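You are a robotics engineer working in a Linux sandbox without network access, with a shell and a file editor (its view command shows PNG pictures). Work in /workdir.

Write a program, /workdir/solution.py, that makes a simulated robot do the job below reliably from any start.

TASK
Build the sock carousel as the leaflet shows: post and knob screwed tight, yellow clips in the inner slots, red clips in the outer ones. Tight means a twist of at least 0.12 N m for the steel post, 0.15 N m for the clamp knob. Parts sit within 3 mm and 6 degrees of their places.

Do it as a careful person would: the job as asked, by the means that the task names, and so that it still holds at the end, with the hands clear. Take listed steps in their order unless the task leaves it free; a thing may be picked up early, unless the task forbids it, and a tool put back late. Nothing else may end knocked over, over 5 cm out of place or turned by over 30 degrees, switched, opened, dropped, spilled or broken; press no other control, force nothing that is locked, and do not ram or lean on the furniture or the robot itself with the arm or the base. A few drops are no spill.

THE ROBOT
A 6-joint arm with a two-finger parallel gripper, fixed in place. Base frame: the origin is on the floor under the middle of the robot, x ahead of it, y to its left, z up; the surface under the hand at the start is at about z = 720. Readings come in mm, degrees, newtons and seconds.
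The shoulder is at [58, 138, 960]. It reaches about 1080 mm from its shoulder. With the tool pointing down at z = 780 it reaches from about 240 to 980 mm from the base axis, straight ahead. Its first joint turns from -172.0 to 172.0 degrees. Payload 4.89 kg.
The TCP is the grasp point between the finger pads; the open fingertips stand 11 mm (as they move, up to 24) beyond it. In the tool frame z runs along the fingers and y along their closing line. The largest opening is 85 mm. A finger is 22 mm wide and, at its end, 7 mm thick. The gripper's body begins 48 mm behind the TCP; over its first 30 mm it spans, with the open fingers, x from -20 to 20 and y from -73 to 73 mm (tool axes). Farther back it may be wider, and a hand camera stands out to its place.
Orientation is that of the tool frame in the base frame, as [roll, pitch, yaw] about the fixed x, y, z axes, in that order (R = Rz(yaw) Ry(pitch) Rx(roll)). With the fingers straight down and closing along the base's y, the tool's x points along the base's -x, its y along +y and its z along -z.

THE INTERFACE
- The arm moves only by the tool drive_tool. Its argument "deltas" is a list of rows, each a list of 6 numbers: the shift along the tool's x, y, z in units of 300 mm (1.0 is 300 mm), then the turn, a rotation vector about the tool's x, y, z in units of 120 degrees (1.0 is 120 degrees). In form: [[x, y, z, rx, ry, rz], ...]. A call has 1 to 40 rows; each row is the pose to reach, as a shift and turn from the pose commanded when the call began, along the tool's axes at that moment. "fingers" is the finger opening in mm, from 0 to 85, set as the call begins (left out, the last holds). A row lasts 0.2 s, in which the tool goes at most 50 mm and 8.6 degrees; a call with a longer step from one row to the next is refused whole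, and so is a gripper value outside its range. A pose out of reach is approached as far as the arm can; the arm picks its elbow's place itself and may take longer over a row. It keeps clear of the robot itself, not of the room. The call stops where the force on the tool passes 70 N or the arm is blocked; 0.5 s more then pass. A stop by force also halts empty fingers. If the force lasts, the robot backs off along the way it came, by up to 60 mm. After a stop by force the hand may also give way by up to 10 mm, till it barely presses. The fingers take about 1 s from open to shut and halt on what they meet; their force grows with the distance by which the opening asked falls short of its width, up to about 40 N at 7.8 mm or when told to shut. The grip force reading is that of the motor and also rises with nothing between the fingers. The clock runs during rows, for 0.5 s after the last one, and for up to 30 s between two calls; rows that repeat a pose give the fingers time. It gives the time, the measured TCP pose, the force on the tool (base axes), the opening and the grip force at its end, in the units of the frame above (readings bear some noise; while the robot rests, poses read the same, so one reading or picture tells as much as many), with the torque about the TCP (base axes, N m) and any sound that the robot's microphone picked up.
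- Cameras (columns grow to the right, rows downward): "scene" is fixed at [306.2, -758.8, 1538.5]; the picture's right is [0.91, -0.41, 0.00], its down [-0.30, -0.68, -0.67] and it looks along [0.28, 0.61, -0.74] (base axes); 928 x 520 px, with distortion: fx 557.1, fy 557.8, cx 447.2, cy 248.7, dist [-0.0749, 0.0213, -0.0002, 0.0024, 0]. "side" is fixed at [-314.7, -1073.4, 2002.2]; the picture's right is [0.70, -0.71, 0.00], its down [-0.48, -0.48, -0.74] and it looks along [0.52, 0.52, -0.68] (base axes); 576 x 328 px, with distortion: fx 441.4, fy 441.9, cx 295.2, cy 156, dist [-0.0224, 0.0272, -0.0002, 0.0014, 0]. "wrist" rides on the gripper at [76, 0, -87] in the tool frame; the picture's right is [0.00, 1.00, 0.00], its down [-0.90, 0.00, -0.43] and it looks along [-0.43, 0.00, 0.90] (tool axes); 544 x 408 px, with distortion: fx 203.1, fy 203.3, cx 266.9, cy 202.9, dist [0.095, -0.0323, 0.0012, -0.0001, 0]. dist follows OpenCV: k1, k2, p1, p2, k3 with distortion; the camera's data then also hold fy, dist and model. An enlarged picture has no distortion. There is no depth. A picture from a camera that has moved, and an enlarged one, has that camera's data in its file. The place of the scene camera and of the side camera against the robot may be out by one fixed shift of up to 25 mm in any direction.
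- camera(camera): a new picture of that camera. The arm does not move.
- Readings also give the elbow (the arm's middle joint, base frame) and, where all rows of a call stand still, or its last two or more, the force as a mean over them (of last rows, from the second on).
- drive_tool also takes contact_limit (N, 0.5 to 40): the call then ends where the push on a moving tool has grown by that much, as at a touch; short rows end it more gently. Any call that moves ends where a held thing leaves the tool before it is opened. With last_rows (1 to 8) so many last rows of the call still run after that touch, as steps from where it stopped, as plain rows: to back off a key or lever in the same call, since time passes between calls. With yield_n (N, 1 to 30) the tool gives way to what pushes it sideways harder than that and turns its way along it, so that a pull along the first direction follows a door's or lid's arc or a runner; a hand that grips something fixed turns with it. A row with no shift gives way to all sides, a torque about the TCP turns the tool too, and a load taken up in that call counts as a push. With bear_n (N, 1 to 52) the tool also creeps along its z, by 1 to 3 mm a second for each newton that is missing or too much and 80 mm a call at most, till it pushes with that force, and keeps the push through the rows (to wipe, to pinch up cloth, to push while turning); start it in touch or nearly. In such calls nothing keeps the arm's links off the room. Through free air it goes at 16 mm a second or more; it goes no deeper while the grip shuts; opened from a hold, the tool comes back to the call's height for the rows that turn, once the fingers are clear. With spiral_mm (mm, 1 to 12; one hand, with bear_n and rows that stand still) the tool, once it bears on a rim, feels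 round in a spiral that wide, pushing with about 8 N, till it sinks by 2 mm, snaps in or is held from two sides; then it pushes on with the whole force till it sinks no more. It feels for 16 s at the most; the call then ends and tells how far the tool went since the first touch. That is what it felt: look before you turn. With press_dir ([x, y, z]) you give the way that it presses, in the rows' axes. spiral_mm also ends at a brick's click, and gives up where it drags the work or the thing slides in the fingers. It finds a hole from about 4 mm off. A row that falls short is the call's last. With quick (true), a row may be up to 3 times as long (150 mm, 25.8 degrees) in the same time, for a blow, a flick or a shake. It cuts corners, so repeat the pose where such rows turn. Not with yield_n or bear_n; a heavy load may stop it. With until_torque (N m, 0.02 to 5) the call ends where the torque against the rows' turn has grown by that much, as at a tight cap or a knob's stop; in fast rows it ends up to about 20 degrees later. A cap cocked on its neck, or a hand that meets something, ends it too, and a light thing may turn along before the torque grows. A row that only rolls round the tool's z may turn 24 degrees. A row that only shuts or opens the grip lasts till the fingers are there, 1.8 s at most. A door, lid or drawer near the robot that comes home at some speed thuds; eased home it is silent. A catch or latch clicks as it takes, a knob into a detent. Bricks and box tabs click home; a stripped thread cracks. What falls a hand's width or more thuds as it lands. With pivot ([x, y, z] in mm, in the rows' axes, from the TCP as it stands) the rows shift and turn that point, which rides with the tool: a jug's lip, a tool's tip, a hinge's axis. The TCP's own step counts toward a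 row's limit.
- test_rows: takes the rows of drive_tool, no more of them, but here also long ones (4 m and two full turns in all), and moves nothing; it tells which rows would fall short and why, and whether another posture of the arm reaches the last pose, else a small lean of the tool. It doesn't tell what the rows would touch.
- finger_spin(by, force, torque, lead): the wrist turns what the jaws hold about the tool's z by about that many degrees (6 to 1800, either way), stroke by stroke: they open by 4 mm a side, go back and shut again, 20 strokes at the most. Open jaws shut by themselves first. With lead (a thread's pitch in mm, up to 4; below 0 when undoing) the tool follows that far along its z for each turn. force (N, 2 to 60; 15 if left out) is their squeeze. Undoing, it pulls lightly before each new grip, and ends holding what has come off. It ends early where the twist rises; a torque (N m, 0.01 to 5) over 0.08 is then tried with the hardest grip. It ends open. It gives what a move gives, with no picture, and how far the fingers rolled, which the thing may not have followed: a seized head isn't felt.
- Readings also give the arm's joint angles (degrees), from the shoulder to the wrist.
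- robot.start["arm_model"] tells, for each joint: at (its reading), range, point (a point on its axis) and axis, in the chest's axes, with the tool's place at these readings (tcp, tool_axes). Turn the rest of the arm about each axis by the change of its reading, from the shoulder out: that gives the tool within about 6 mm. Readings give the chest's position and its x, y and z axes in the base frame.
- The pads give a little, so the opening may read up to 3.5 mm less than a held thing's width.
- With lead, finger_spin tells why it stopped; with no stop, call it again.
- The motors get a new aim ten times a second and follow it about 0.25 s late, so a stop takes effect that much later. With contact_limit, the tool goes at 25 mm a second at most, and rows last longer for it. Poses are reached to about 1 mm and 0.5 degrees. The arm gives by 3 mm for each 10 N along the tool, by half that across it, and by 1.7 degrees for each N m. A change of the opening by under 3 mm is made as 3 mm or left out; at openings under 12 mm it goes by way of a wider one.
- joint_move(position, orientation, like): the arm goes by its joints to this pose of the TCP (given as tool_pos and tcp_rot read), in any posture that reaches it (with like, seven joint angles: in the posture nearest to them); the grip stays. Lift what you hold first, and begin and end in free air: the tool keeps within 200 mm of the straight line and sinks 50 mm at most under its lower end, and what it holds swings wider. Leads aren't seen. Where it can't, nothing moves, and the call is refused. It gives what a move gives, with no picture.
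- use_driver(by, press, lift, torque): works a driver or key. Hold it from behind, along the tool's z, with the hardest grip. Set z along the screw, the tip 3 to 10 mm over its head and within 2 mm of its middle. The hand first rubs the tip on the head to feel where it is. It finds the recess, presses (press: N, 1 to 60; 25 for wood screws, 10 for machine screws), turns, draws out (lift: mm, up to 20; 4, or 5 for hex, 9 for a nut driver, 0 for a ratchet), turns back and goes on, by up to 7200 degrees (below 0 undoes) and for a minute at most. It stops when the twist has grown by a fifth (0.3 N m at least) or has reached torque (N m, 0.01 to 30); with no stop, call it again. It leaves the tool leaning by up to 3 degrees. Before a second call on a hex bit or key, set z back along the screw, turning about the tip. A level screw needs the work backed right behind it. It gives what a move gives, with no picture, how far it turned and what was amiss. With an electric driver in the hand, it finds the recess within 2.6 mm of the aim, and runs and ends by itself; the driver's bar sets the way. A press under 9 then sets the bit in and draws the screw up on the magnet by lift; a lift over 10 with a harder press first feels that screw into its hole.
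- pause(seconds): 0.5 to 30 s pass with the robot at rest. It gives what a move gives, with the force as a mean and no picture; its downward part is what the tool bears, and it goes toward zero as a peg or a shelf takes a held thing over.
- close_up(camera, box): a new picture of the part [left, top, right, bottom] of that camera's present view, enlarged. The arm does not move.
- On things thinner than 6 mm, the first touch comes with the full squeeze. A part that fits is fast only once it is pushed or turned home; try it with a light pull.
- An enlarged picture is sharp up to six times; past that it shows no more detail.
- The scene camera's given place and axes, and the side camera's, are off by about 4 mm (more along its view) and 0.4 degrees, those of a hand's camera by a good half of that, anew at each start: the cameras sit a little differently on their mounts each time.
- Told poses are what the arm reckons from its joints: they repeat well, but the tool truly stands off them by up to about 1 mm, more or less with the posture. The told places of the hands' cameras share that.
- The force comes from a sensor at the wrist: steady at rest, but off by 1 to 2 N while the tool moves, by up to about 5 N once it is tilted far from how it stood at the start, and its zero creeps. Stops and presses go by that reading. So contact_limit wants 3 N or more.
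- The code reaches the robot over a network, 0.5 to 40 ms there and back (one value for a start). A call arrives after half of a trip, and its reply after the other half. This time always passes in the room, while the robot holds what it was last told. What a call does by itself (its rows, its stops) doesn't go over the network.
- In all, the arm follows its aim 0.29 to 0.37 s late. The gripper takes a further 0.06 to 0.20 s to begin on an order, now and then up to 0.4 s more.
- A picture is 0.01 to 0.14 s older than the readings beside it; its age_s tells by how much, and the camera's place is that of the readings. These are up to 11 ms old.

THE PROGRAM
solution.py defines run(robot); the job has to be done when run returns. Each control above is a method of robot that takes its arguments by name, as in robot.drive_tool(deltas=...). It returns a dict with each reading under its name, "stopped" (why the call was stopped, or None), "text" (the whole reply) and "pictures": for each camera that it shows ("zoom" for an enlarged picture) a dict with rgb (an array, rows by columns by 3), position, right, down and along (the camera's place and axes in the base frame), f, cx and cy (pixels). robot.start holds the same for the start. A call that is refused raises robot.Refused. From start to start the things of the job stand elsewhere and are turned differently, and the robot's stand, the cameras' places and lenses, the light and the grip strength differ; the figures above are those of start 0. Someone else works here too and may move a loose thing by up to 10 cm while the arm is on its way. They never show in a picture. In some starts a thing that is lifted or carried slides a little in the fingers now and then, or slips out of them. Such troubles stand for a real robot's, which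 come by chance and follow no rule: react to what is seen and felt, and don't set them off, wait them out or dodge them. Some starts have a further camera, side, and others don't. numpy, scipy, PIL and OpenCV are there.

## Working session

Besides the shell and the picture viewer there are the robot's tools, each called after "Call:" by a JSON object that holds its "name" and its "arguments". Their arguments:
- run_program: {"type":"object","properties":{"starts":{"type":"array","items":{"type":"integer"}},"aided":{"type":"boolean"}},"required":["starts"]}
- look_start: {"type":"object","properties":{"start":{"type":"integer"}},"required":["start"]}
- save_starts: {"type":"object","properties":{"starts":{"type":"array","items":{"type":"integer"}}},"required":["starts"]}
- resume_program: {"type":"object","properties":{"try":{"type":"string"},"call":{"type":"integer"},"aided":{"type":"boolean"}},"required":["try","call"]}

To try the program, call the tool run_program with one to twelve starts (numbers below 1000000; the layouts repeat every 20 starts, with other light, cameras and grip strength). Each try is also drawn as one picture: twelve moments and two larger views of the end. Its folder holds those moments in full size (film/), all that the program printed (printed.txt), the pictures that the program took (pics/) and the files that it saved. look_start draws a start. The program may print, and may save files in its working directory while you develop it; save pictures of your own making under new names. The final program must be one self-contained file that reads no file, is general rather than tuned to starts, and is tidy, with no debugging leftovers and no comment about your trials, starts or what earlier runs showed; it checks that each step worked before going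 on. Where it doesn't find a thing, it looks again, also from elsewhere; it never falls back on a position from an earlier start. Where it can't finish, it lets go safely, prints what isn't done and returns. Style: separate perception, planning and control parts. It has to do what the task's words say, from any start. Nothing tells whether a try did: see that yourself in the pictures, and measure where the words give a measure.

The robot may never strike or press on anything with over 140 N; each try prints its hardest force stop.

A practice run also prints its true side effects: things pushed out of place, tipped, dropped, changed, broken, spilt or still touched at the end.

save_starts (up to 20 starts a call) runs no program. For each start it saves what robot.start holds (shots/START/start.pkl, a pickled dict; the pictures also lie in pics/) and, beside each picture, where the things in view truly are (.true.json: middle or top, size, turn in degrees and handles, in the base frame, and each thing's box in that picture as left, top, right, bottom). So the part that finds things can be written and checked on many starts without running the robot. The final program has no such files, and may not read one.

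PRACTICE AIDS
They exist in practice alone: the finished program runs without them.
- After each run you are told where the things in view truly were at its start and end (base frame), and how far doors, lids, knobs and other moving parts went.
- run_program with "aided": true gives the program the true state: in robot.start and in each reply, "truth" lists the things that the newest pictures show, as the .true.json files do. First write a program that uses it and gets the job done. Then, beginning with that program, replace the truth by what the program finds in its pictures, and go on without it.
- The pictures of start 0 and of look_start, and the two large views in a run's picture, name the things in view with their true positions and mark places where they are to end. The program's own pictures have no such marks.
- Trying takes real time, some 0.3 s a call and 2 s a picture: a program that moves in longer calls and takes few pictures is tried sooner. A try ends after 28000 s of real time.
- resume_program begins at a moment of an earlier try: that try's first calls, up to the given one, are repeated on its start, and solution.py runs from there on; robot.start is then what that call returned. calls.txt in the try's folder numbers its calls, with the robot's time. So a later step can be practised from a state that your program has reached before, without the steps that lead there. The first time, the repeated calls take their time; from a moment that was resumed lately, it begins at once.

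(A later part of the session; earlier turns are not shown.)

Call:
{"name": "run_program", "arguments": {"starts": [218,219,220,221,222,223,224,225,226,227,228,229]}}

```text
start 218: the program ran to its end; ended at 812 s after 408 calls; force stops 0; side effects: none; picture: runs/051_start218/film.png
truly, at the start (base frame, mm): carousel foot middle [854.0, -86.0, 738.0], turned -102.0 degrees; pocketed hub middle [673.0, -75.0, 736.0], turned -149.0 degrees; white carousel arm middle [547.0, 131.0, 726.0], turned -88.0 degrees; white carousel arm middle [640.0, 194.0, 743.0], turned 135.0 degrees; white carousel arm middle [992.0, 226.0, 726.0], turned 138.0 degrees; white carousel arm middle [770.0, 235.0, 737.0], turned 64.0 degrees; white carousel arm middle [979.0, 60.0, 726.0], turned 178.0 degrees; round hub cover middle [709.0, -219.0, 725.0], turned 31.0 degrees; yellow sock clip middle [690.0, -385.0, 764.0], turned -83.0 degrees; yellow sock clip middle [740.0, -379.0, 764.0], turned -83.0 degrees; yellow sock clip middle [790.0, -373.0, 764.0], turned -83.0 degrees; yellow sock clip middle [839.0, -367.0, 764.0], turned -83.0 degrees; yellow sock clip middle [889.0, -361.0, 764.0], turned -83.0 degrees; red sock clip middle [630.0, -450.0, 764.0], turned -90.0 degrees; red sock clip middle [680.0, -450.0, 764.0], turned -90.0 degrees; red sock clip middle [730.0, -450.0, 764.0], turned -90.0 degrees
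truly, at the end (base frame, mm): carousel foot middle [779.0, -2.0, 738.0], turned -102.0 degrees; pocketed hub middle [780.0, -1.0, 880.0], turned -173.0 degrees; white carousel arm middle [823.0, 76.0, 888.0], turned 61.0 degrees; white carousel arm middle [867.0, -18.0, 888.0], turned -11.0 degrees; white carousel arm middle [719.0, 63.0, 888.0], turned 133.0 degrees; white carousel arm middle [791.0, -89.0, 888.0], turned -83.0 degrees; white carousel arm middle [700.0, -39.0, 888.0], turned -155.0 degrees; round hub cover middle [779.0, -2.0, 911.0], turned 46.0 degrees; yellow sock clip middle [821.0, 74.0, 880.0], turned 61.0 degrees; yellow sock clip middle [791.0, -87.0, 880.0], turned -83.0 degrees; yellow sock clip middle [722.0, 60.0, 880.0], turned -47.0 degrees; yellow sock clip middle [864.0, -18.0, 880.0], turned -11.0 degrees; yellow sock clip middle [702.0, -38.0, 880.0], turned 25.0 degrees; red sock clip middle [918.0, -28.0, 880.0], turned -11.0 degrees; red sock clip middle [848.0, 122.0, 880.0], turned 61.0 degrees; red sock clip middle [653.0, -62.0, 880.0], turned 25.0 degrees
The carousel is built.

start 219: the program ran to its end; ended at 795 s after 411 calls; force stops 0; side effects: none; picture: runs/051_start219/film.png
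truly, at the start (base frame, mm): carousel foot middle [703.0, -36.0, 738.0], turned -8.0 degrees; pocketed hub middle [535.0, -23.0, 736.0], turned -113.0 degrees; white carousel arm middle [492.0, 142.0, 741.0], turned 45.0 degrees; white carousel arm middle [769.0, 124.0, 726.0], turned -8.0 degrees; white carousel arm middle [582.0, 210.0, 742.0], turned 69.0 degrees; white carousel arm middle [652.0, 244.0, 742.0], turned -91.0 degrees; white carousel arm middle [801.0, 322.0, 726.0], turned 106.0 degrees; round hub cover middle [536.0, -244.0, 725.0], turned 96.0 degrees; yellow sock clip middle [661.0, -252.0, 764.0], turned -68.0 degrees; yellow sock clip middle [708.0, -233.0, 764.0], turned -68.0 degrees; yellow sock clip middle [754.0, -215.0, 764.0], turned -68.0 degrees; yellow sock clip middle [800.0, -196.0, 764.0], turned -68.0 degrees; yellow sock clip middle [847.0, -178.0, 764.0], turned -68.0 degrees; red sock clip middle [572.0, -331.0, 764.0], turned -97.0 degrees; red sock clip middle [621.0, -337.0, 764.0], turned -97.0 degrees; red sock clip middle [671.0, -342.0, 764.0], turned -97.0 degrees
truly, at the end (base frame, mm): carousel foot middle [703.0, -35.0, 738.0], turned -9.0 degrees; pocketed hub middle [703.0, -35.0, 880.0], turned -106.0 degrees; white carousel arm middle [620.0, -67.0, 888.0], turned -159.0 degrees; white carousel arm middle [788.0, -59.0, 888.0], turned -16.0 degrees; white carousel arm middle [752.0, 38.0, 888.0], turned 56.0 degrees; white carousel arm middle [707.0, -124.0, 888.0], turned -87.0 degrees; white carousel arm middle [648.0, 34.0, 888.0], turned 128.0 degrees; round hub cover middle [703.0, -36.0, 911.0], turned 125.0 degrees; yellow sock clip middle [707.0, -120.0, 880.0], turned -88.0 degrees; yellow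 sock clip middle [624.0, -65.0, 880.0], turned -160.0 degrees; yellow sock clip middle [786.0, -59.0, 880.0], turned 164.0 degrees; yellow sock clip middle [651.0, 32.0, 880.0], turned -52.0 degrees; yellow sock clip middle [751.0, 35.0, 880.0], turned -124.0 degrees; red sock clip middle [782.0, 81.0, 880.0], turned 56.0 degrees; red sock clip middle [617.0, 75.0, 880.0], turned -51.0 degrees; red sock clip middle [838.0, -74.0, 880.0], turned -16.0 degrees
The carousel is built.

start 220: the program ran to its end; ended at 765 s after 402 calls; force stops 0; side effects: none; picture: runs/051_start220/film.png
truly, at the start (base frame, mm): carousel foot middle [673.0, -218.0, 738.0], turned -30.0 degrees; pocketed hub middle [440.0, -103.0, 736.0], turned -111.0 degrees; white carousel arm middle [385.0, 173.0, 726.0], turned 72.0 degrees; white carousel arm middle [480.0, 234.0, 739.0], turned -69.0 degrees; white carousel arm middle [740.0, 28.0, 726.0], turned 95.0 degrees; white carousel arm middle [615.0, 39.0, 726.0], turned 17.0 degrees; white carousel arm middle [586.0, 303.0, 730.0], turned 108.0 degrees; round hub cover middle [421.0, 18.0, 725.0], turned 33.0 degrees; yellow sock clip middle [464.0, -382.0, 764.0], turned -90.0 degrees; yellow sock clip middle [514.0, -382.0, 764.0], turned -90.0 degrees; yellow sock clip middle [564.0, -382.0, 764.0], turned -90.0 degrees; yellow sock clip middle [614.0, -381.0, 764.0], turned -90.0 degrees; yellow sock clip middle [664.0, -381.0, 764.0], turned -90.0 degrees; red sock clip middle [409.0, -457.0, 764.0], turned -91.0 degrees; red sock clip middle [459.0, -459.0, 764.0], turned -91.0 degrees; red sock clip middle [509.0, -460.0, 764.0], turned -91.0 degrees
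truly, at the end (base frame, mm): carousel foot middle [645.0, -104.0, 738.0], turned -29.0 degrees; pocketed hub middle [645.0, -104.0, 880.0], turned -113.0 degrees; white carousel arm middle [600.0, -28.0, 888.0], turned 121.0 degrees; white carousel arm middle [703.0, -37.0, 888.0], turned 49.0 degrees; white carousel arm middle [726.0, -139.0, 888.0], turned -23.0 degrees; white carousel arm middle [637.0, -192.0, 888.0], turned -95.0 degrees; white carousel arm middle [559.0, -124.0, 888.0], turned -167.0 degrees; round hub cover middle [646.0, -104.0, 911.0], turned 33.0 degrees; yellow sock clip middle [637.0, -189.0, 880.0], turned -95.0 degrees; yellow sock clip middle [701.0, -40.0, 880.0], turned 49.0 degrees; yellow sock clip middle [602.0, -31.0, 880.0], turned -59.0 degrees; yellow sock clip middle [562.0, -123.0, 880.0], turned 13.0 degrees; yellow sock clip middle [723.0, -138.0, 880.0], turned -23.0 degrees; red sock clip middle [633.0, -244.0, 880.0], turned -95.0 degrees; red sock clip middle [738.0, 2.0, 880.0], turned 49.0 degrees; red sock clip middle [573.0, 16.0, 880.0], turned -59.0 degrees
The carousel is built.

start 221: the program ran to its end; ended at 976 s after 519 calls; force stops 0; side effects: none; picture: runs/051_start221/film.png
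truly, at the start (base frame, mm): carousel foot middle [861.0, -129.0, 738.0], turned -79.0 degrees; pocketed hub middle [701.0, -94.0, 736.0], turned 54.0 degrees; white carousel arm middle [628.0, 335.0, 730.0], turned 80.0 degrees; white carousel arm middle [674.0, 175.0, 743.0], turned -118.0 degrees; white carousel arm middle [797.0, 21.0, 726.0], turned -177.0 degrees; white carousel arm middle [770.0, 186.0, 742.0], turned -108.0 degrees; white carousel arm middle [1021.0, 114.0, 726.0], turned -156.0 degrees; round hub cover middle [607.0, -309.0, 725.0], turned 54.0 degrees; yellow sock clip middle [691.0, -274.0, 764.0], turned -98.0 degrees; yellow sock clip middle [741.0, -281.0, 764.0], turned -98.0 degrees; yellow sock clip middle [790.0, -288.0, 764.0], turned -98.0 degrees; yellow sock clip middle [840.0, -295.0, 764.0], turned -98.0 degrees; yellow sock clip middle [889.0, -302.0, 764.0], turned -98.0 degrees; red sock clip middle [598.0, -429.0, 764.0], turned -81.0 degrees; red sock clip middle [647.0, -422.0, 764.0], turned -81.0 degrees; red sock clip middle [697.0, -414.0, 764.0], turned -81.0 degrees
truly, at the end (base frame, mm): carousel foot middle [766.0, -31.0, 738.0], turned -79.0 degrees; pocketed hub middle [765.0, -31.0, 880.0], turned 31.0 degrees; white carousel arm middle [822.0, 37.0, 888.0], turned 50.0 degrees; white carousel arm middle [719.0, 45.0, 888.0], turned 121.0 degrees; white carousel arm middle [679.0, -51.0, 888.0], turned -167.0 degrees; white carousel arm middle [847.0, -65.0, 888.0], turned -23.0 degrees; white carousel arm middle [758.0, -119.0, 888.0], turned -94.0 degrees; round hub cover middle [766.0, -31.0, 911.0], turned 77.0 degrees; yellow sock clip middle [843.0, -63.0, 880.0], turned 157.0 degrees;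 yellow sock clip middle [759.0, -116.0, 880.0], turned -94.0 degrees; yellow sock clip middle [682.0, -51.0, 880.0], turned 14.0 degrees; yellow sock clip middle [820.0, 34.0, 880.0], turned 50.0 degrees; yellow sock clip middle [722.0, 42.0, 880.0], turned 121.0 degrees; red sock clip middle [894.0, -85.0, 880.0], turned -23.0 degrees; red sock clip middle [754.0, -170.0, 880.0], turned -95.0 degrees; red sock clip middle [854.0, 77.0, 880.0], turned 50.0 degrees
Trying again, since the hub is not where it was.
Trying again, since the hub is not where it was.
The carousel is built.

start 222: the program ran to its end; ended at 1105 s after 571 calls; force stops 0; side effects: none; picture: runs/051_start222/film.png
truly, at the start (base frame, mm): carousel foot middle [623.0, -214.0, 738.0], turned 88.0 degrees; pocketed hub middle [472.0, -125.0, 736.0], turned -127.0 degrees; white carousel arm middle [431.0, 194.0, 753.0], turned -47.0 degrees; white carousel arm middle [829.0, 114.0, 726.0], turned 117.0 degrees; white carousel arm middle [723.0, -45.0, 726.0], turned -104.0 degrees; white carousel arm middle [594.0, 240.0, 736.0], turned 120.0 degrees; white carousel arm middle [598.0, -33.0, 726.0], turned -42.0 degrees; round hub cover middle [791.0, -243.0, 725.0], turned -123.0 degrees; yellow sock clip middle [433.0, -336.0, 764.0], turned -102.0 degrees; yellow sock clip middle [482.0, -347.0, 764.0], turned -102.0 degrees; yellow sock clip middle [531.0, -357.0, 764.0], turned -102.0 degrees; yellow sock clip middle [580.0, -367.0, 764.0], turned -102.0 degrees; yellow sock clip middle [629.0, -377.0, 764.0], turned -102.0 degrees; red sock clip middle [504.0, -450.0, 764.0], turned -92.0 degrees; red sock clip middle [554.0, -452.0, 764.0], turned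 -92.0 degrees; red sock clip middle [604.0, -454.0, 764.0], turned -92.0 degrees
truly, at the end (base frame, mm): carousel foot middle [705.0, -134.0, 738.0], turned 90.0 degrees; pocketed hub middle [704.0, -133.0, 880.0], turned -123.0 degrees; white carousel arm middle [616.0, -137.0, 888.0], turned -177.0 degrees; white carousel arm middle [773.0, -78.0, 888.0], turned 39.0 degrees; white carousel arm middle [779.0, -181.0, 888.0], turned -33.0 degrees; white carousel arm middle [674.0, -50.0, 888.0], turned 111.0 degrees; white carousel arm middle [681.0, -219.0, 888.0], turned -105.0 degrees; round hub cover middle [705.0, -134.0, 911.0], turned -138.0 degrees; yellow sock clip middle [619.0, -138.0, 880.0], turned 3.0 degrees; yellow sock clip middle [675.0, -54.0, 880.0], turned 111.0 degrees; yellow sock clip middle [777.0, -180.0, 880.0], turned 147.0 degrees; yellow sock clip middle [771.0, -80.0, 880.0], turned -141.0 degrees; yellow sock clip middle [683.0, -216.0, 880.0], turned 75.0 degrees; red sock clip middle [668.0, -268.0, 880.0], turned -105.0 degrees; red sock clip middle [814.0, -45.0, 880.0], turned 38.0 degrees; red sock clip middle [656.0, -2.0, 880.0], turned -69.0 degrees
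Trying again, since the foot is not where it was.
Trying again, since the arm has left the fingers.
The carousel is built.

start 223: the program ran to its end; ended at 827 s after 437 calls; force stops 0; side effects: none; picture: runs/051_start223/film.png
truly, at the start (base frame, mm): carousel foot middle [680.0, -99.0, 738.0], turned -117.0 degrees; pocketed hub middle [590.0, 61.0, 736.0], turned -150.0 degrees; white carousel arm middle [462.0, 203.0, 726.0], turned 76.0 degrees; white carousel arm middle [566.0, 314.0, 742.0], turned 102.0 degrees; white carousel arm middle [680.0, 328.0, 735.0], turned 77.0 degrees; white carousel arm middle [761.0, 113.0, 726.0], turned 167.0 degrees; white carousel arm middle [759.0, 317.0, 736.0], turned 118.0 degrees; round hub cover middle [695.0, -247.0, 725.0], turned -11.0 degrees; yellow sock clip middle [544.0, -321.0, 764.0], turned -92.0 degrees; yellow sock clip middle [594.0, -323.0, 764.0], turned -92.0 degrees; yellow sock clip middle [644.0, -325.0, 764.0], turned -92.0 degrees; yellow sock clip middle [694.0, -326.0, 764.0], turned -92.0 degrees; yellow sock clip middle [744.0, -328.0, 764.0], turned -92.0 degrees; red sock clip middle [595.0, -412.0, 764.0], turned -89.0 degrees; red sock clip middle [645.0, -412.0, 764.0], turned -89.0 degrees; red sock clip middle [695.0, -411.0, 764.0], turned -89.0 degrees
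truly, at the end (base frame, mm): carousel foot middle [681.0, -99.0, 738.0], turned -117.0 degrees; pocketed hub middle [681.0, -98.0, 880.0], turned 176.0 degrees; white carousel arm middle [763.0, -131.0, 888.0], turned -22.0 degrees; white carousel arm middle [675.0, -187.0, 888.0], turned -94.0 degrees; white carousel arm middle [737.0, -31.0, 888.0], turned 50.0 degrees; white carousel arm middle [595.0, -121.0, 888.0], turned -166.0 degrees; white carousel arm middle [633.0, -24.0, 888.0], turned 123.0 degrees; round hub cover middle [681.0, -99.0, 911.0], turned 24.0 degrees; yellow sock clip middle [735.0, -33.0, 880.0], turned 51.0 degrees; yellow sock clip middle [675.0, -184.0, 880.0], turned -94.0 degrees; yellow sock clip middle [635.0, -28.0, 880.0], turned 123.0 degrees; yellow sock clip middle [760.0, -129.0, 880.0], turned 159.0 degrees; yellow sock clip middle [599.0, -120.0, 880.0], turned 15.0 degrees; red sock clip middle [771.0, 9.0, 880.0], turned 50.0 degrees; red sock clip middle [606.0, 19.0, 880.0], turned -58.0 degrees; red sock clip middle [811.0, -150.0, 880.0], turned -22.0 degrees
The carousel is built.

start 224: the program ran to its end; ended at 798 s after 413 calls; force stops 0; side effects: none; picture: runs/051_start224/film.png
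truly, at the start (base frame, mm): carousel foot middle [758.0, -163.0, 738.0], turned 66.0 degrees; pocketed hub middle [577.0, 103.0, 736.0], turned 80.0 degrees; white carousel arm middle [563.0, 9.0, 726.0], turned 2.0 degrees; white carousel arm middle [741.0, 6.0, 726.0], turned -10.0 degrees; white carousel arm middle [765.0, 279.0, 742.0], turned -82.0 degrees; white carousel arm middle [540.0, 274.0, 741.0], turned 69.0 degrees; white carousel arm middle [870.0, 126.0, 726.0], turned 85.0 degrees; round hub cover middle [608.0, -209.0, 725.0], turned -11.0 degrees; yellow sock clip middle [571.0, -335.0, 764.0], turned -88.0 degrees; yellow sock clip middle [621.0, -333.0, 764.0], turned -88.0 degrees; yellow sock clip middle [671.0, -331.0, 764.0], turned -88.0 degrees; yellow sock clip middle [721.0, -329.0, 764.0], turned -88.0 degrees; yellow sock clip middle [771.0, -328.0, 764.0], turned -88.0 degrees; red sock clip middle [569.0, -400.0, 764.0], turned -91.0 degrees; red sock clip middle [619.0, -401.0, 764.0], turned -91.0 degrees; red sock clip middle [669.0, -402.0, 764.0], turned -91.0 degrees
truly, at the end (base frame, mm): carousel foot middle [705.0, -119.0, 738.0], turned 66.0 degrees; pocketed hub middle [705.0, -119.0, 880.0], turned 31.0 degrees; white carousel arm middle [698.0, -207.0, 888.0], turned -94.0 degrees; white carousel arm middle [787.0, -152.0, 888.0], turned -23.0 degrees; white carousel arm middle [659.0, -43.0, 888.0], turned 122.0 degrees; white carousel arm middle [619.0, -139.0, 888.0], turned -167.0 degrees; white carousel arm middle [763.0, -51.0, 888.0], turned 49.0 degrees; round hub cover middle [706.0, -118.0, 911.0], turned -8.0 degrees; yellow sock clip middle [699.0, -203.0, 880.0], turned -94.0 degrees; yellow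 sock clip middle [761.0, -54.0, 880.0], turned 49.0 degrees; yellow sock clip middle [622.0, -139.0, 880.0], turned -167.0 degrees; yellow sock clip middle [784.0, -152.0, 880.0], turned 158.0 degrees; yellow sock clip middle [661.0, -47.0, 880.0], turned -59.0 degrees; red sock clip middle [694.0, -258.0, 880.0], turned -95.0 degrees; red sock clip middle [796.0, -13.0, 880.0], turned 49.0 degrees; red sock clip middle [569.0, -151.0, 880.0], turned 14.0 degrees
The carousel is built.

start 225: the program ran to its end; ended at 953 s after 498 calls; force stops 0; side effects: none; picture: runs/051_start225/film.png
truly, at the start (base frame, mm): carousel foot middle [907.0, -211.0, 738.0], turned 127.0 degrees; pocketed hub middle [725.0, -2.0, 736.0], turned -96.0 degrees; white carousel arm middle [677.0, 151.0, 742.0], turned -80.0 degrees; white carousel arm middle [730.0, 160.0, 742.0], turned -80.0 degrees; white carousel arm middle [934.0, -21.0, 726.0], turned -162.0 degrees; white carousel arm middle [823.0, 209.0, 741.0], turned -96.0 degrees; white carousel arm middle [989.0, 218.0, 726.0], turned 47.0 degrees; round hub cover middle [986.0, -359.0, 725.0], turned -174.0 degrees; yellow sock clip middle [592.0, -356.0, 764.0], turned -94.0 degrees; yellow sock clip middle [642.0, -360.0, 764.0], turned -94.0 degrees; yellow sock clip middle [692.0, -364.0, 764.0], turned -94.0 degrees; yellow sock clip middle [742.0, -368.0, 764.0], turned -94.0 degrees; yellow sock clip middle [792.0, -372.0, 764.0], turned -94.0 degrees; red sock clip middle [594.0, -459.0, 764.0], turned -86.0 degrees; red sock clip middle [644.0, -456.0, 764.0], turned -86.0 degrees; red sock clip middle [694.0, -453.0, 764.0], turned -86.0 degrees
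truly, at the end (base frame, mm): carousel foot middle [781.0, -119.0, 738.0], turned 125.0 degrees; pocketed hub middle [781.0, -118.0, 880.0], turned 179.0 degrees; white carousel arm middle [834.0, -48.0, 888.0], turned 53.0 degrees; white carousel arm middle [778.0, -207.0, 888.0], turned -91.0 degrees; white carousel arm middle [864.0, -148.0, 888.0], turned -19.0 degrees; white carousel arm middle [696.0, -144.0, 888.0], turned -163.0 degrees; white carousel arm middle [730.0, -46.0, 888.0], turned 125.0 degrees; round hub cover middle [781.0, -119.0, 911.0], turned 179.0 degrees; yellow sock clip middle [861.0, -148.0, 880.0], turned -19.0 degrees; yellow sock clip middle [832.0, -50.0, 880.0], turned 53.0 degrees; yellow sock clip middle [778.0, -204.0, 880.0], turned -91.0 degrees; yellow sock clip middle [733.0, -49.0, 880.0], turned 125.0 degrees; yellow sock clip middle [699.0, -144.0, 880.0], turned -165.0 degrees; red sock clip middle [913.0, -166.0, 880.0], turned -19.0 degrees; red sock clip middle [866.0, -7.0, 880.0], turned 53.0 degrees; red sock clip middle [777.0, -259.0, 880.0], turned -92.0 degrees
Trying again, since the hub has left the fingers.
Trying again, since the arm has left the fingers.
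The carousel is built.

start 226: the program ran to its end; ended at 926 s after 493 calls; force stops 0; side effects: none; picture: runs/051_start226/film.png
truly, at the start (base frame, mm): carousel foot middle [888.0, -176.0, 738.0], turned -21.0 degrees; pocketed hub middle [770.0, -330.0, 736.0], turned -174.0 degrees; white carousel arm middle [589.0, 108.0, 740.0], turned 66.0 degrees; white carousel arm middle [675.0, 191.0, 741.0], turned -103.0 degrees; white carousel arm middle [771.0, 224.0, 740.0], turned -76.0 degrees; white carousel arm middle [923.0, 27.0, 726.0], turned 102.0 degrees; white carousel arm middle [891.0, 195.0, 726.0], turned -67.0 degrees; round hub cover middle [618.0, -97.0, 725.0], turned 73.0 degrees; yellow sock clip middle [644.0, -433.0, 764.0], turned -90.0 degrees; yellow sock clip middle [694.0, -432.0, 764.0], turned -90.0 degrees; yellow sock clip middle [744.0, -432.0, 764.0], turned -90.0 degrees; yellow sock clip middle [794.0, -431.0, 764.0], turned -90.0 degrees; yellow sock clip middle [844.0, -431.0, 764.0], turned -90.0 degrees; red sock clip middle [593.0, -504.0, 764.0], turned -90.0 degrees; red sock clip middle [643.0, -504.0, 764.0], turned -90.0 degrees; red sock clip middle [693.0, -505.0, 764.0], turned -90.0 degrees
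truly, at the end (base frame, mm): carousel foot middle [749.0, -180.0, 738.0], turned -22.0 degrees; pocketed hub middle [750.0, -180.0, 880.0], turned 173.0 degrees; white carousel arm middle [811.0, -116.0, 888.0], turned 47.0 degrees; white carousel arm middle [738.0, -268.0, 888.0], turned -97.0 degrees; white carousel arm middle [663.0, -196.0, 888.0], turned -169.0 degrees; white carousel arm middle [830.0, -218.0, 888.0], turned -26.0 degrees; white carousel arm middle [708.0, -102.0, 888.0], turned 118.0 degrees; round hub cover middle [750.0, -180.0, 911.0], turned 62.0 degrees; yellow sock clip middle [808.0, -117.0, 880.0], turned 47.0 degrees; yellow sock clip middle [710.0, -106.0, 880.0], turned 118.0 degrees; yellow sock clip middle [667.0, -196.0, 880.0], turned -170.0 degrees; yellow sock clip middle [827.0, -217.0, 880.0], turned -25.0 degrees; yellow sock clip middle [738.0, -265.0, 880.0], turned -97.0 degrees; red sock clip middle [877.0, -240.0, 880.0], turned -25.0 degrees; red sock clip middle [731.0, -320.0, 880.0], turned -97.0 degrees; red sock clip middle [846.0, -78.0, 880.0], turned 47.0 degrees
Trying again, since the knob has left the fingers.
Trying again, since the arm has left the fingers.
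The carousel is built.

start 227: the program ran to its end; ended at 798 s after 409 calls; force stops 0; side effects: none; picture: runs/051_start227/film.png
truly, at the start (base frame, mm): carousel foot middle [691.0, -170.0, 738.0], turned 81.0 degrees; pocketed hub middle [711.0, -30.0, 736.0], turned 159.0 degrees; white carousel arm middle [589.0, 36.0, 738.0], turned -93.0 degrees; white carousel arm middle [468.0, 114.0, 742.0], turned -87.0 degrees; white carousel arm middle [389.0, 58.0, 736.0], turned 126.0 degrees; white carousel arm middle [510.0, -84.0, 726.0], turned -68.0 degrees; white carousel arm middle [771.0, 202.0, 726.0], turned -53.0 degrees; round hub cover middle [685.0, -375.0, 725.0], turned -11.0 degrees; yellow sock clip middle [398.0, -351.0, 764.0], turned -90.0 degrees; yellow sock clip middle [448.0, -351.0, 764.0], turned -90.0 degrees; yellow sock clip middle [498.0, -351.0, 764.0], turned -90.0 degrees; yellow sock clip middle [548.0, -352.0, 764.0], turned -90.0 degrees; yellow sock clip middle [598.0, -352.0, 764.0], turned -90.0 degrees; red sock clip middle [516.0, -460.0, 764.0], turned -87.0 degrees; red sock clip middle [566.0, -457.0, 764.0], turned -87.0 degrees; red sock clip middle [616.0, -454.0, 764.0], turned -87.0 degrees
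truly, at the end (base frame, mm): carousel foot middle [690.0, -171.0, 738.0], turned 83.0 degrees; pocketed hub middle [690.0, -171.0, 880.0], turned 174.0 degrees; white carousel arm middle [749.0, -105.0, 888.0], turned 48.0 degrees; white carousel arm middle [681.0, -259.0, 888.0], turned -96.0 degrees; white carousel arm middle [603.0, -190.0, 888.0], turned -168.0 degrees; white carousel arm middle [771.0, -206.0, 888.0], turned -23.0 degrees; white carousel arm middle [645.0, -94.0, 888.0], turned 120.0 degrees; round hub cover middle [690.0, -171.0, 911.0], turned 38.0 degrees; yellow sock clip middle [746.0, -108.0, 880.0], turned 48.0 degrees; yellow sock clip middle [681.0, -255.0, 880.0], turned -96.0 degrees; yellow sock clip middle [606.0, -189.0, 880.0], turned 12.0 degrees; yellow sock clip middle [768.0, -205.0, 880.0], turned -23.0 degrees; yellow sock clip middle [648.0, -97.0, 880.0], turned -60.0 degrees; red sock clip middle [783.0, -67.0, 880.0], turned 48.0 degrees; red sock clip middle [676.0, -310.0, 880.0], turned -96.0 degrees; red sock clip middle [553.0, -200.0, 880.0], turned 13.0 degrees
The carousel is built.

start 228: the program ran to its end; ended at 809 s after 434 calls; force stops 0; side effects: none; picture: runs/051_start228/film.png
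truly, at the start (base frame, mm): carousel foot middle [704.0, -154.0, 738.0], turned 71.0 degrees; pocketed hub middle [652.0, 21.0, 736.0], turned 56.0 degrees; white carousel arm middle [565.0, 271.0, 743.0], turned 112.0 degrees; white carousel arm middle [451.0, 188.0, 726.0], turned -97.0 degrees; white carousel arm middle [671.0, 257.0, 737.0], turned -101.0 degrees; white carousel arm middle [786.0, 49.0, 726.0], turned -29.0 degrees; white carousel arm middle [837.0, 230.0, 726.0], turned -78.0 degrees; round hub cover middle [533.0, 9.0, 725.0], turned 90.0 degrees; yellow sock clip middle [443.0, -325.0, 764.0], turned -88.0 degrees; yellow sock clip middle [493.0, -324.0, 764.0], turned -88.0 degrees; yellow sock clip middle [543.0, -322.0, 764.0], turned -88.0 degrees; yellow sock clip middle [593.0, -321.0, 764.0], turned -88.0 degrees; yellow sock clip middle [643.0, -319.0, 764.0], turned -88.0 degrees; red sock clip middle [533.0, -409.0, 764.0], turned -84.0 degrees; red sock clip middle [583.0, -404.0, 764.0], turned -84.0 degrees; red sock clip middle [633.0, -399.0, 764.0], turned -84.0 degrees
truly, at the end (base frame, mm): carousel foot middle [704.0, -154.0, 738.0], turned 71.0 degrees; pocketed hub middle [704.0, -155.0, 880.0], turned 27.0 degrees; white carousel arm middle [616.0, -168.0, 888.0], turned -171.0 degrees; white carousel arm middle [664.0, -75.0, 888.0], turned 117.0 degrees; white carousel arm middle [690.0, -242.0, 888.0], turned -99.0 degrees; white carousel arm middle [782.0, -195.0, 888.0], turned -27.0 degrees; white carousel arm middle [767.0, -92.0, 888.0], turned 45.0 degrees; round hub cover middle [705.0, -155.0, 911.0], turned 84.0 degrees; yellow sock clip middle [666.0, -78.0, 880.0], turned -63.0 degrees; yellow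 sock clip middle [620.0, -167.0, 880.0], turned 9.0 degrees; yellow sock clip middle [780.0, -193.0, 880.0], turned -28.0 degrees; yellow sock clip middle [765.0, -94.0, 880.0], turned -135.0 degrees; yellow sock clip middle [691.0, -239.0, 880.0], turned -99.0 degrees; red sock clip middle [681.0, -292.0, 880.0], turned -99.0 degrees; red sock clip middle [803.0, -56.0, 880.0], turned 44.0 degrees; red sock clip middle [641.0, -30.0, 880.0], turned -63.0 degrees
Trying again, since the post has left the fingers.
The carousel is built.

start 229: the program ran to its end; ended at 969 s after 514 calls; force stops 0; side effects: none; picture: runs/051_start229/film.png
truly, at the start (base frame, mm): carousel foot middle [764.0, -247.0, 738.0], turned 43.0 degrees; pocketed hub middle [577.0, -113.0, 736.0], turned 65.0 degrees; white carousel arm middle [771.0, -32.0, 726.0], turned 15.0 degrees; white carousel arm middle [580.0, -7.0, 726.0], turned 159.0 degrees; white carousel arm middle [894.0, 2.0, 726.0], turned -91.0 degrees; white carousel arm middle [592.0, 284.0, 726.0], turned -72.0 degrees; white carousel arm middle [832.0, 204.0, 738.0], turned 179.0 degrees; round hub cover middle [546.0, -402.0, 725.0], turned 92.0 degrees; yellow sock clip middle [624.0, -410.0, 764.0], turned -97.0 degrees; yellow sock clip middle [674.0, -416.0, 764.0], turned -97.0 degrees; yellow sock clip middle [723.0, -422.0, 764.0], turned -97.0 degrees; yellow sock clip middle [773.0, -428.0, 764.0], turned -97.0 degrees; yellow sock clip middle [823.0, -434.0, 764.0], turned -97.0 degrees; red sock clip middle [576.0, -512.0, 764.0], turned -91.0 degrees; red sock clip middle [626.0, -513.0, 764.0], turned -91.0 degrees; red sock clip middle [676.0, -513.0, 764.0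], turned -91.0 degrees
truly, at the end (base frame, mm): carousel foot middle [765.0, -167.0, 738.0], turned 43.0 degrees; pocketed hub middle [764.0, -167.0, 880.0], turned 101.0 degrees; white carousel arm middle [844.0, -205.0, 888.0], turned -25.0 degrees; white carousel arm middle [722.0, -89.0, 888.0], turned 119.0 degrees; white carousel arm middle [825.0, -102.0, 888.0], turned 47.0 degrees; white carousel arm middle [753.0, -254.0, 888.0], turned -97.0 degrees; white carousel arm middle [677.0, -184.0, 888.0], turned -169.0 degrees; round hub cover middle [766.0, -167.0, 911.0], turned 114.0 degrees; yellow sock clip middle [753.0, -251.0, 880.0], turned -98.0 degrees; yellow sock clip middle [822.0, -105.0, 880.0], turned 46.0 degrees; yellow sock clip middle [681.0, -183.0, 880.0], turned -169.0 degrees; yellow sock clip middle [724.0, -93.0, 880.0], turned 119.0 degrees; yellow sock clip middle [842.0, -203.0, 880.0], turned -26.0 degrees; red sock clip middle [891.0, -226.0, 880.0], turned -25.0 degrees; red sock clip middle [860.0, -65.0, 880.0], turned 47.0 degrees; red sock clip middle [747.0, -305.0, 880.0], turned -98.0 degrees
Trying again, since the arm is not where it was.
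The carousel is built.
```

```bash
cd /workdir && cat > /tmp/ends.py <<'E'
import sys,glob
from PIL import Image,ImageDraw
fs=sorted(glob.glob(f'/workdir/runs/{sys.argv[1]}_start*/film.png'))
W,H=533,400
M=Image.new('RGB',(W*4,H*((len(fs)+3)//4)))
for k,f in enumerate(fs):
    im=Image.open(f).convert('RGB').crop((693,600,1226,1000)); ImageDraw.Draw(im).text((5,385),f.split('/')[-2],fill=(255,0,255))
    M.paste(im,(W*(k%4),H*(k//4)))
M.save('/tmp/m.png')
E
python3 /tmp/ends.py 051
```

```text
(no output)
```

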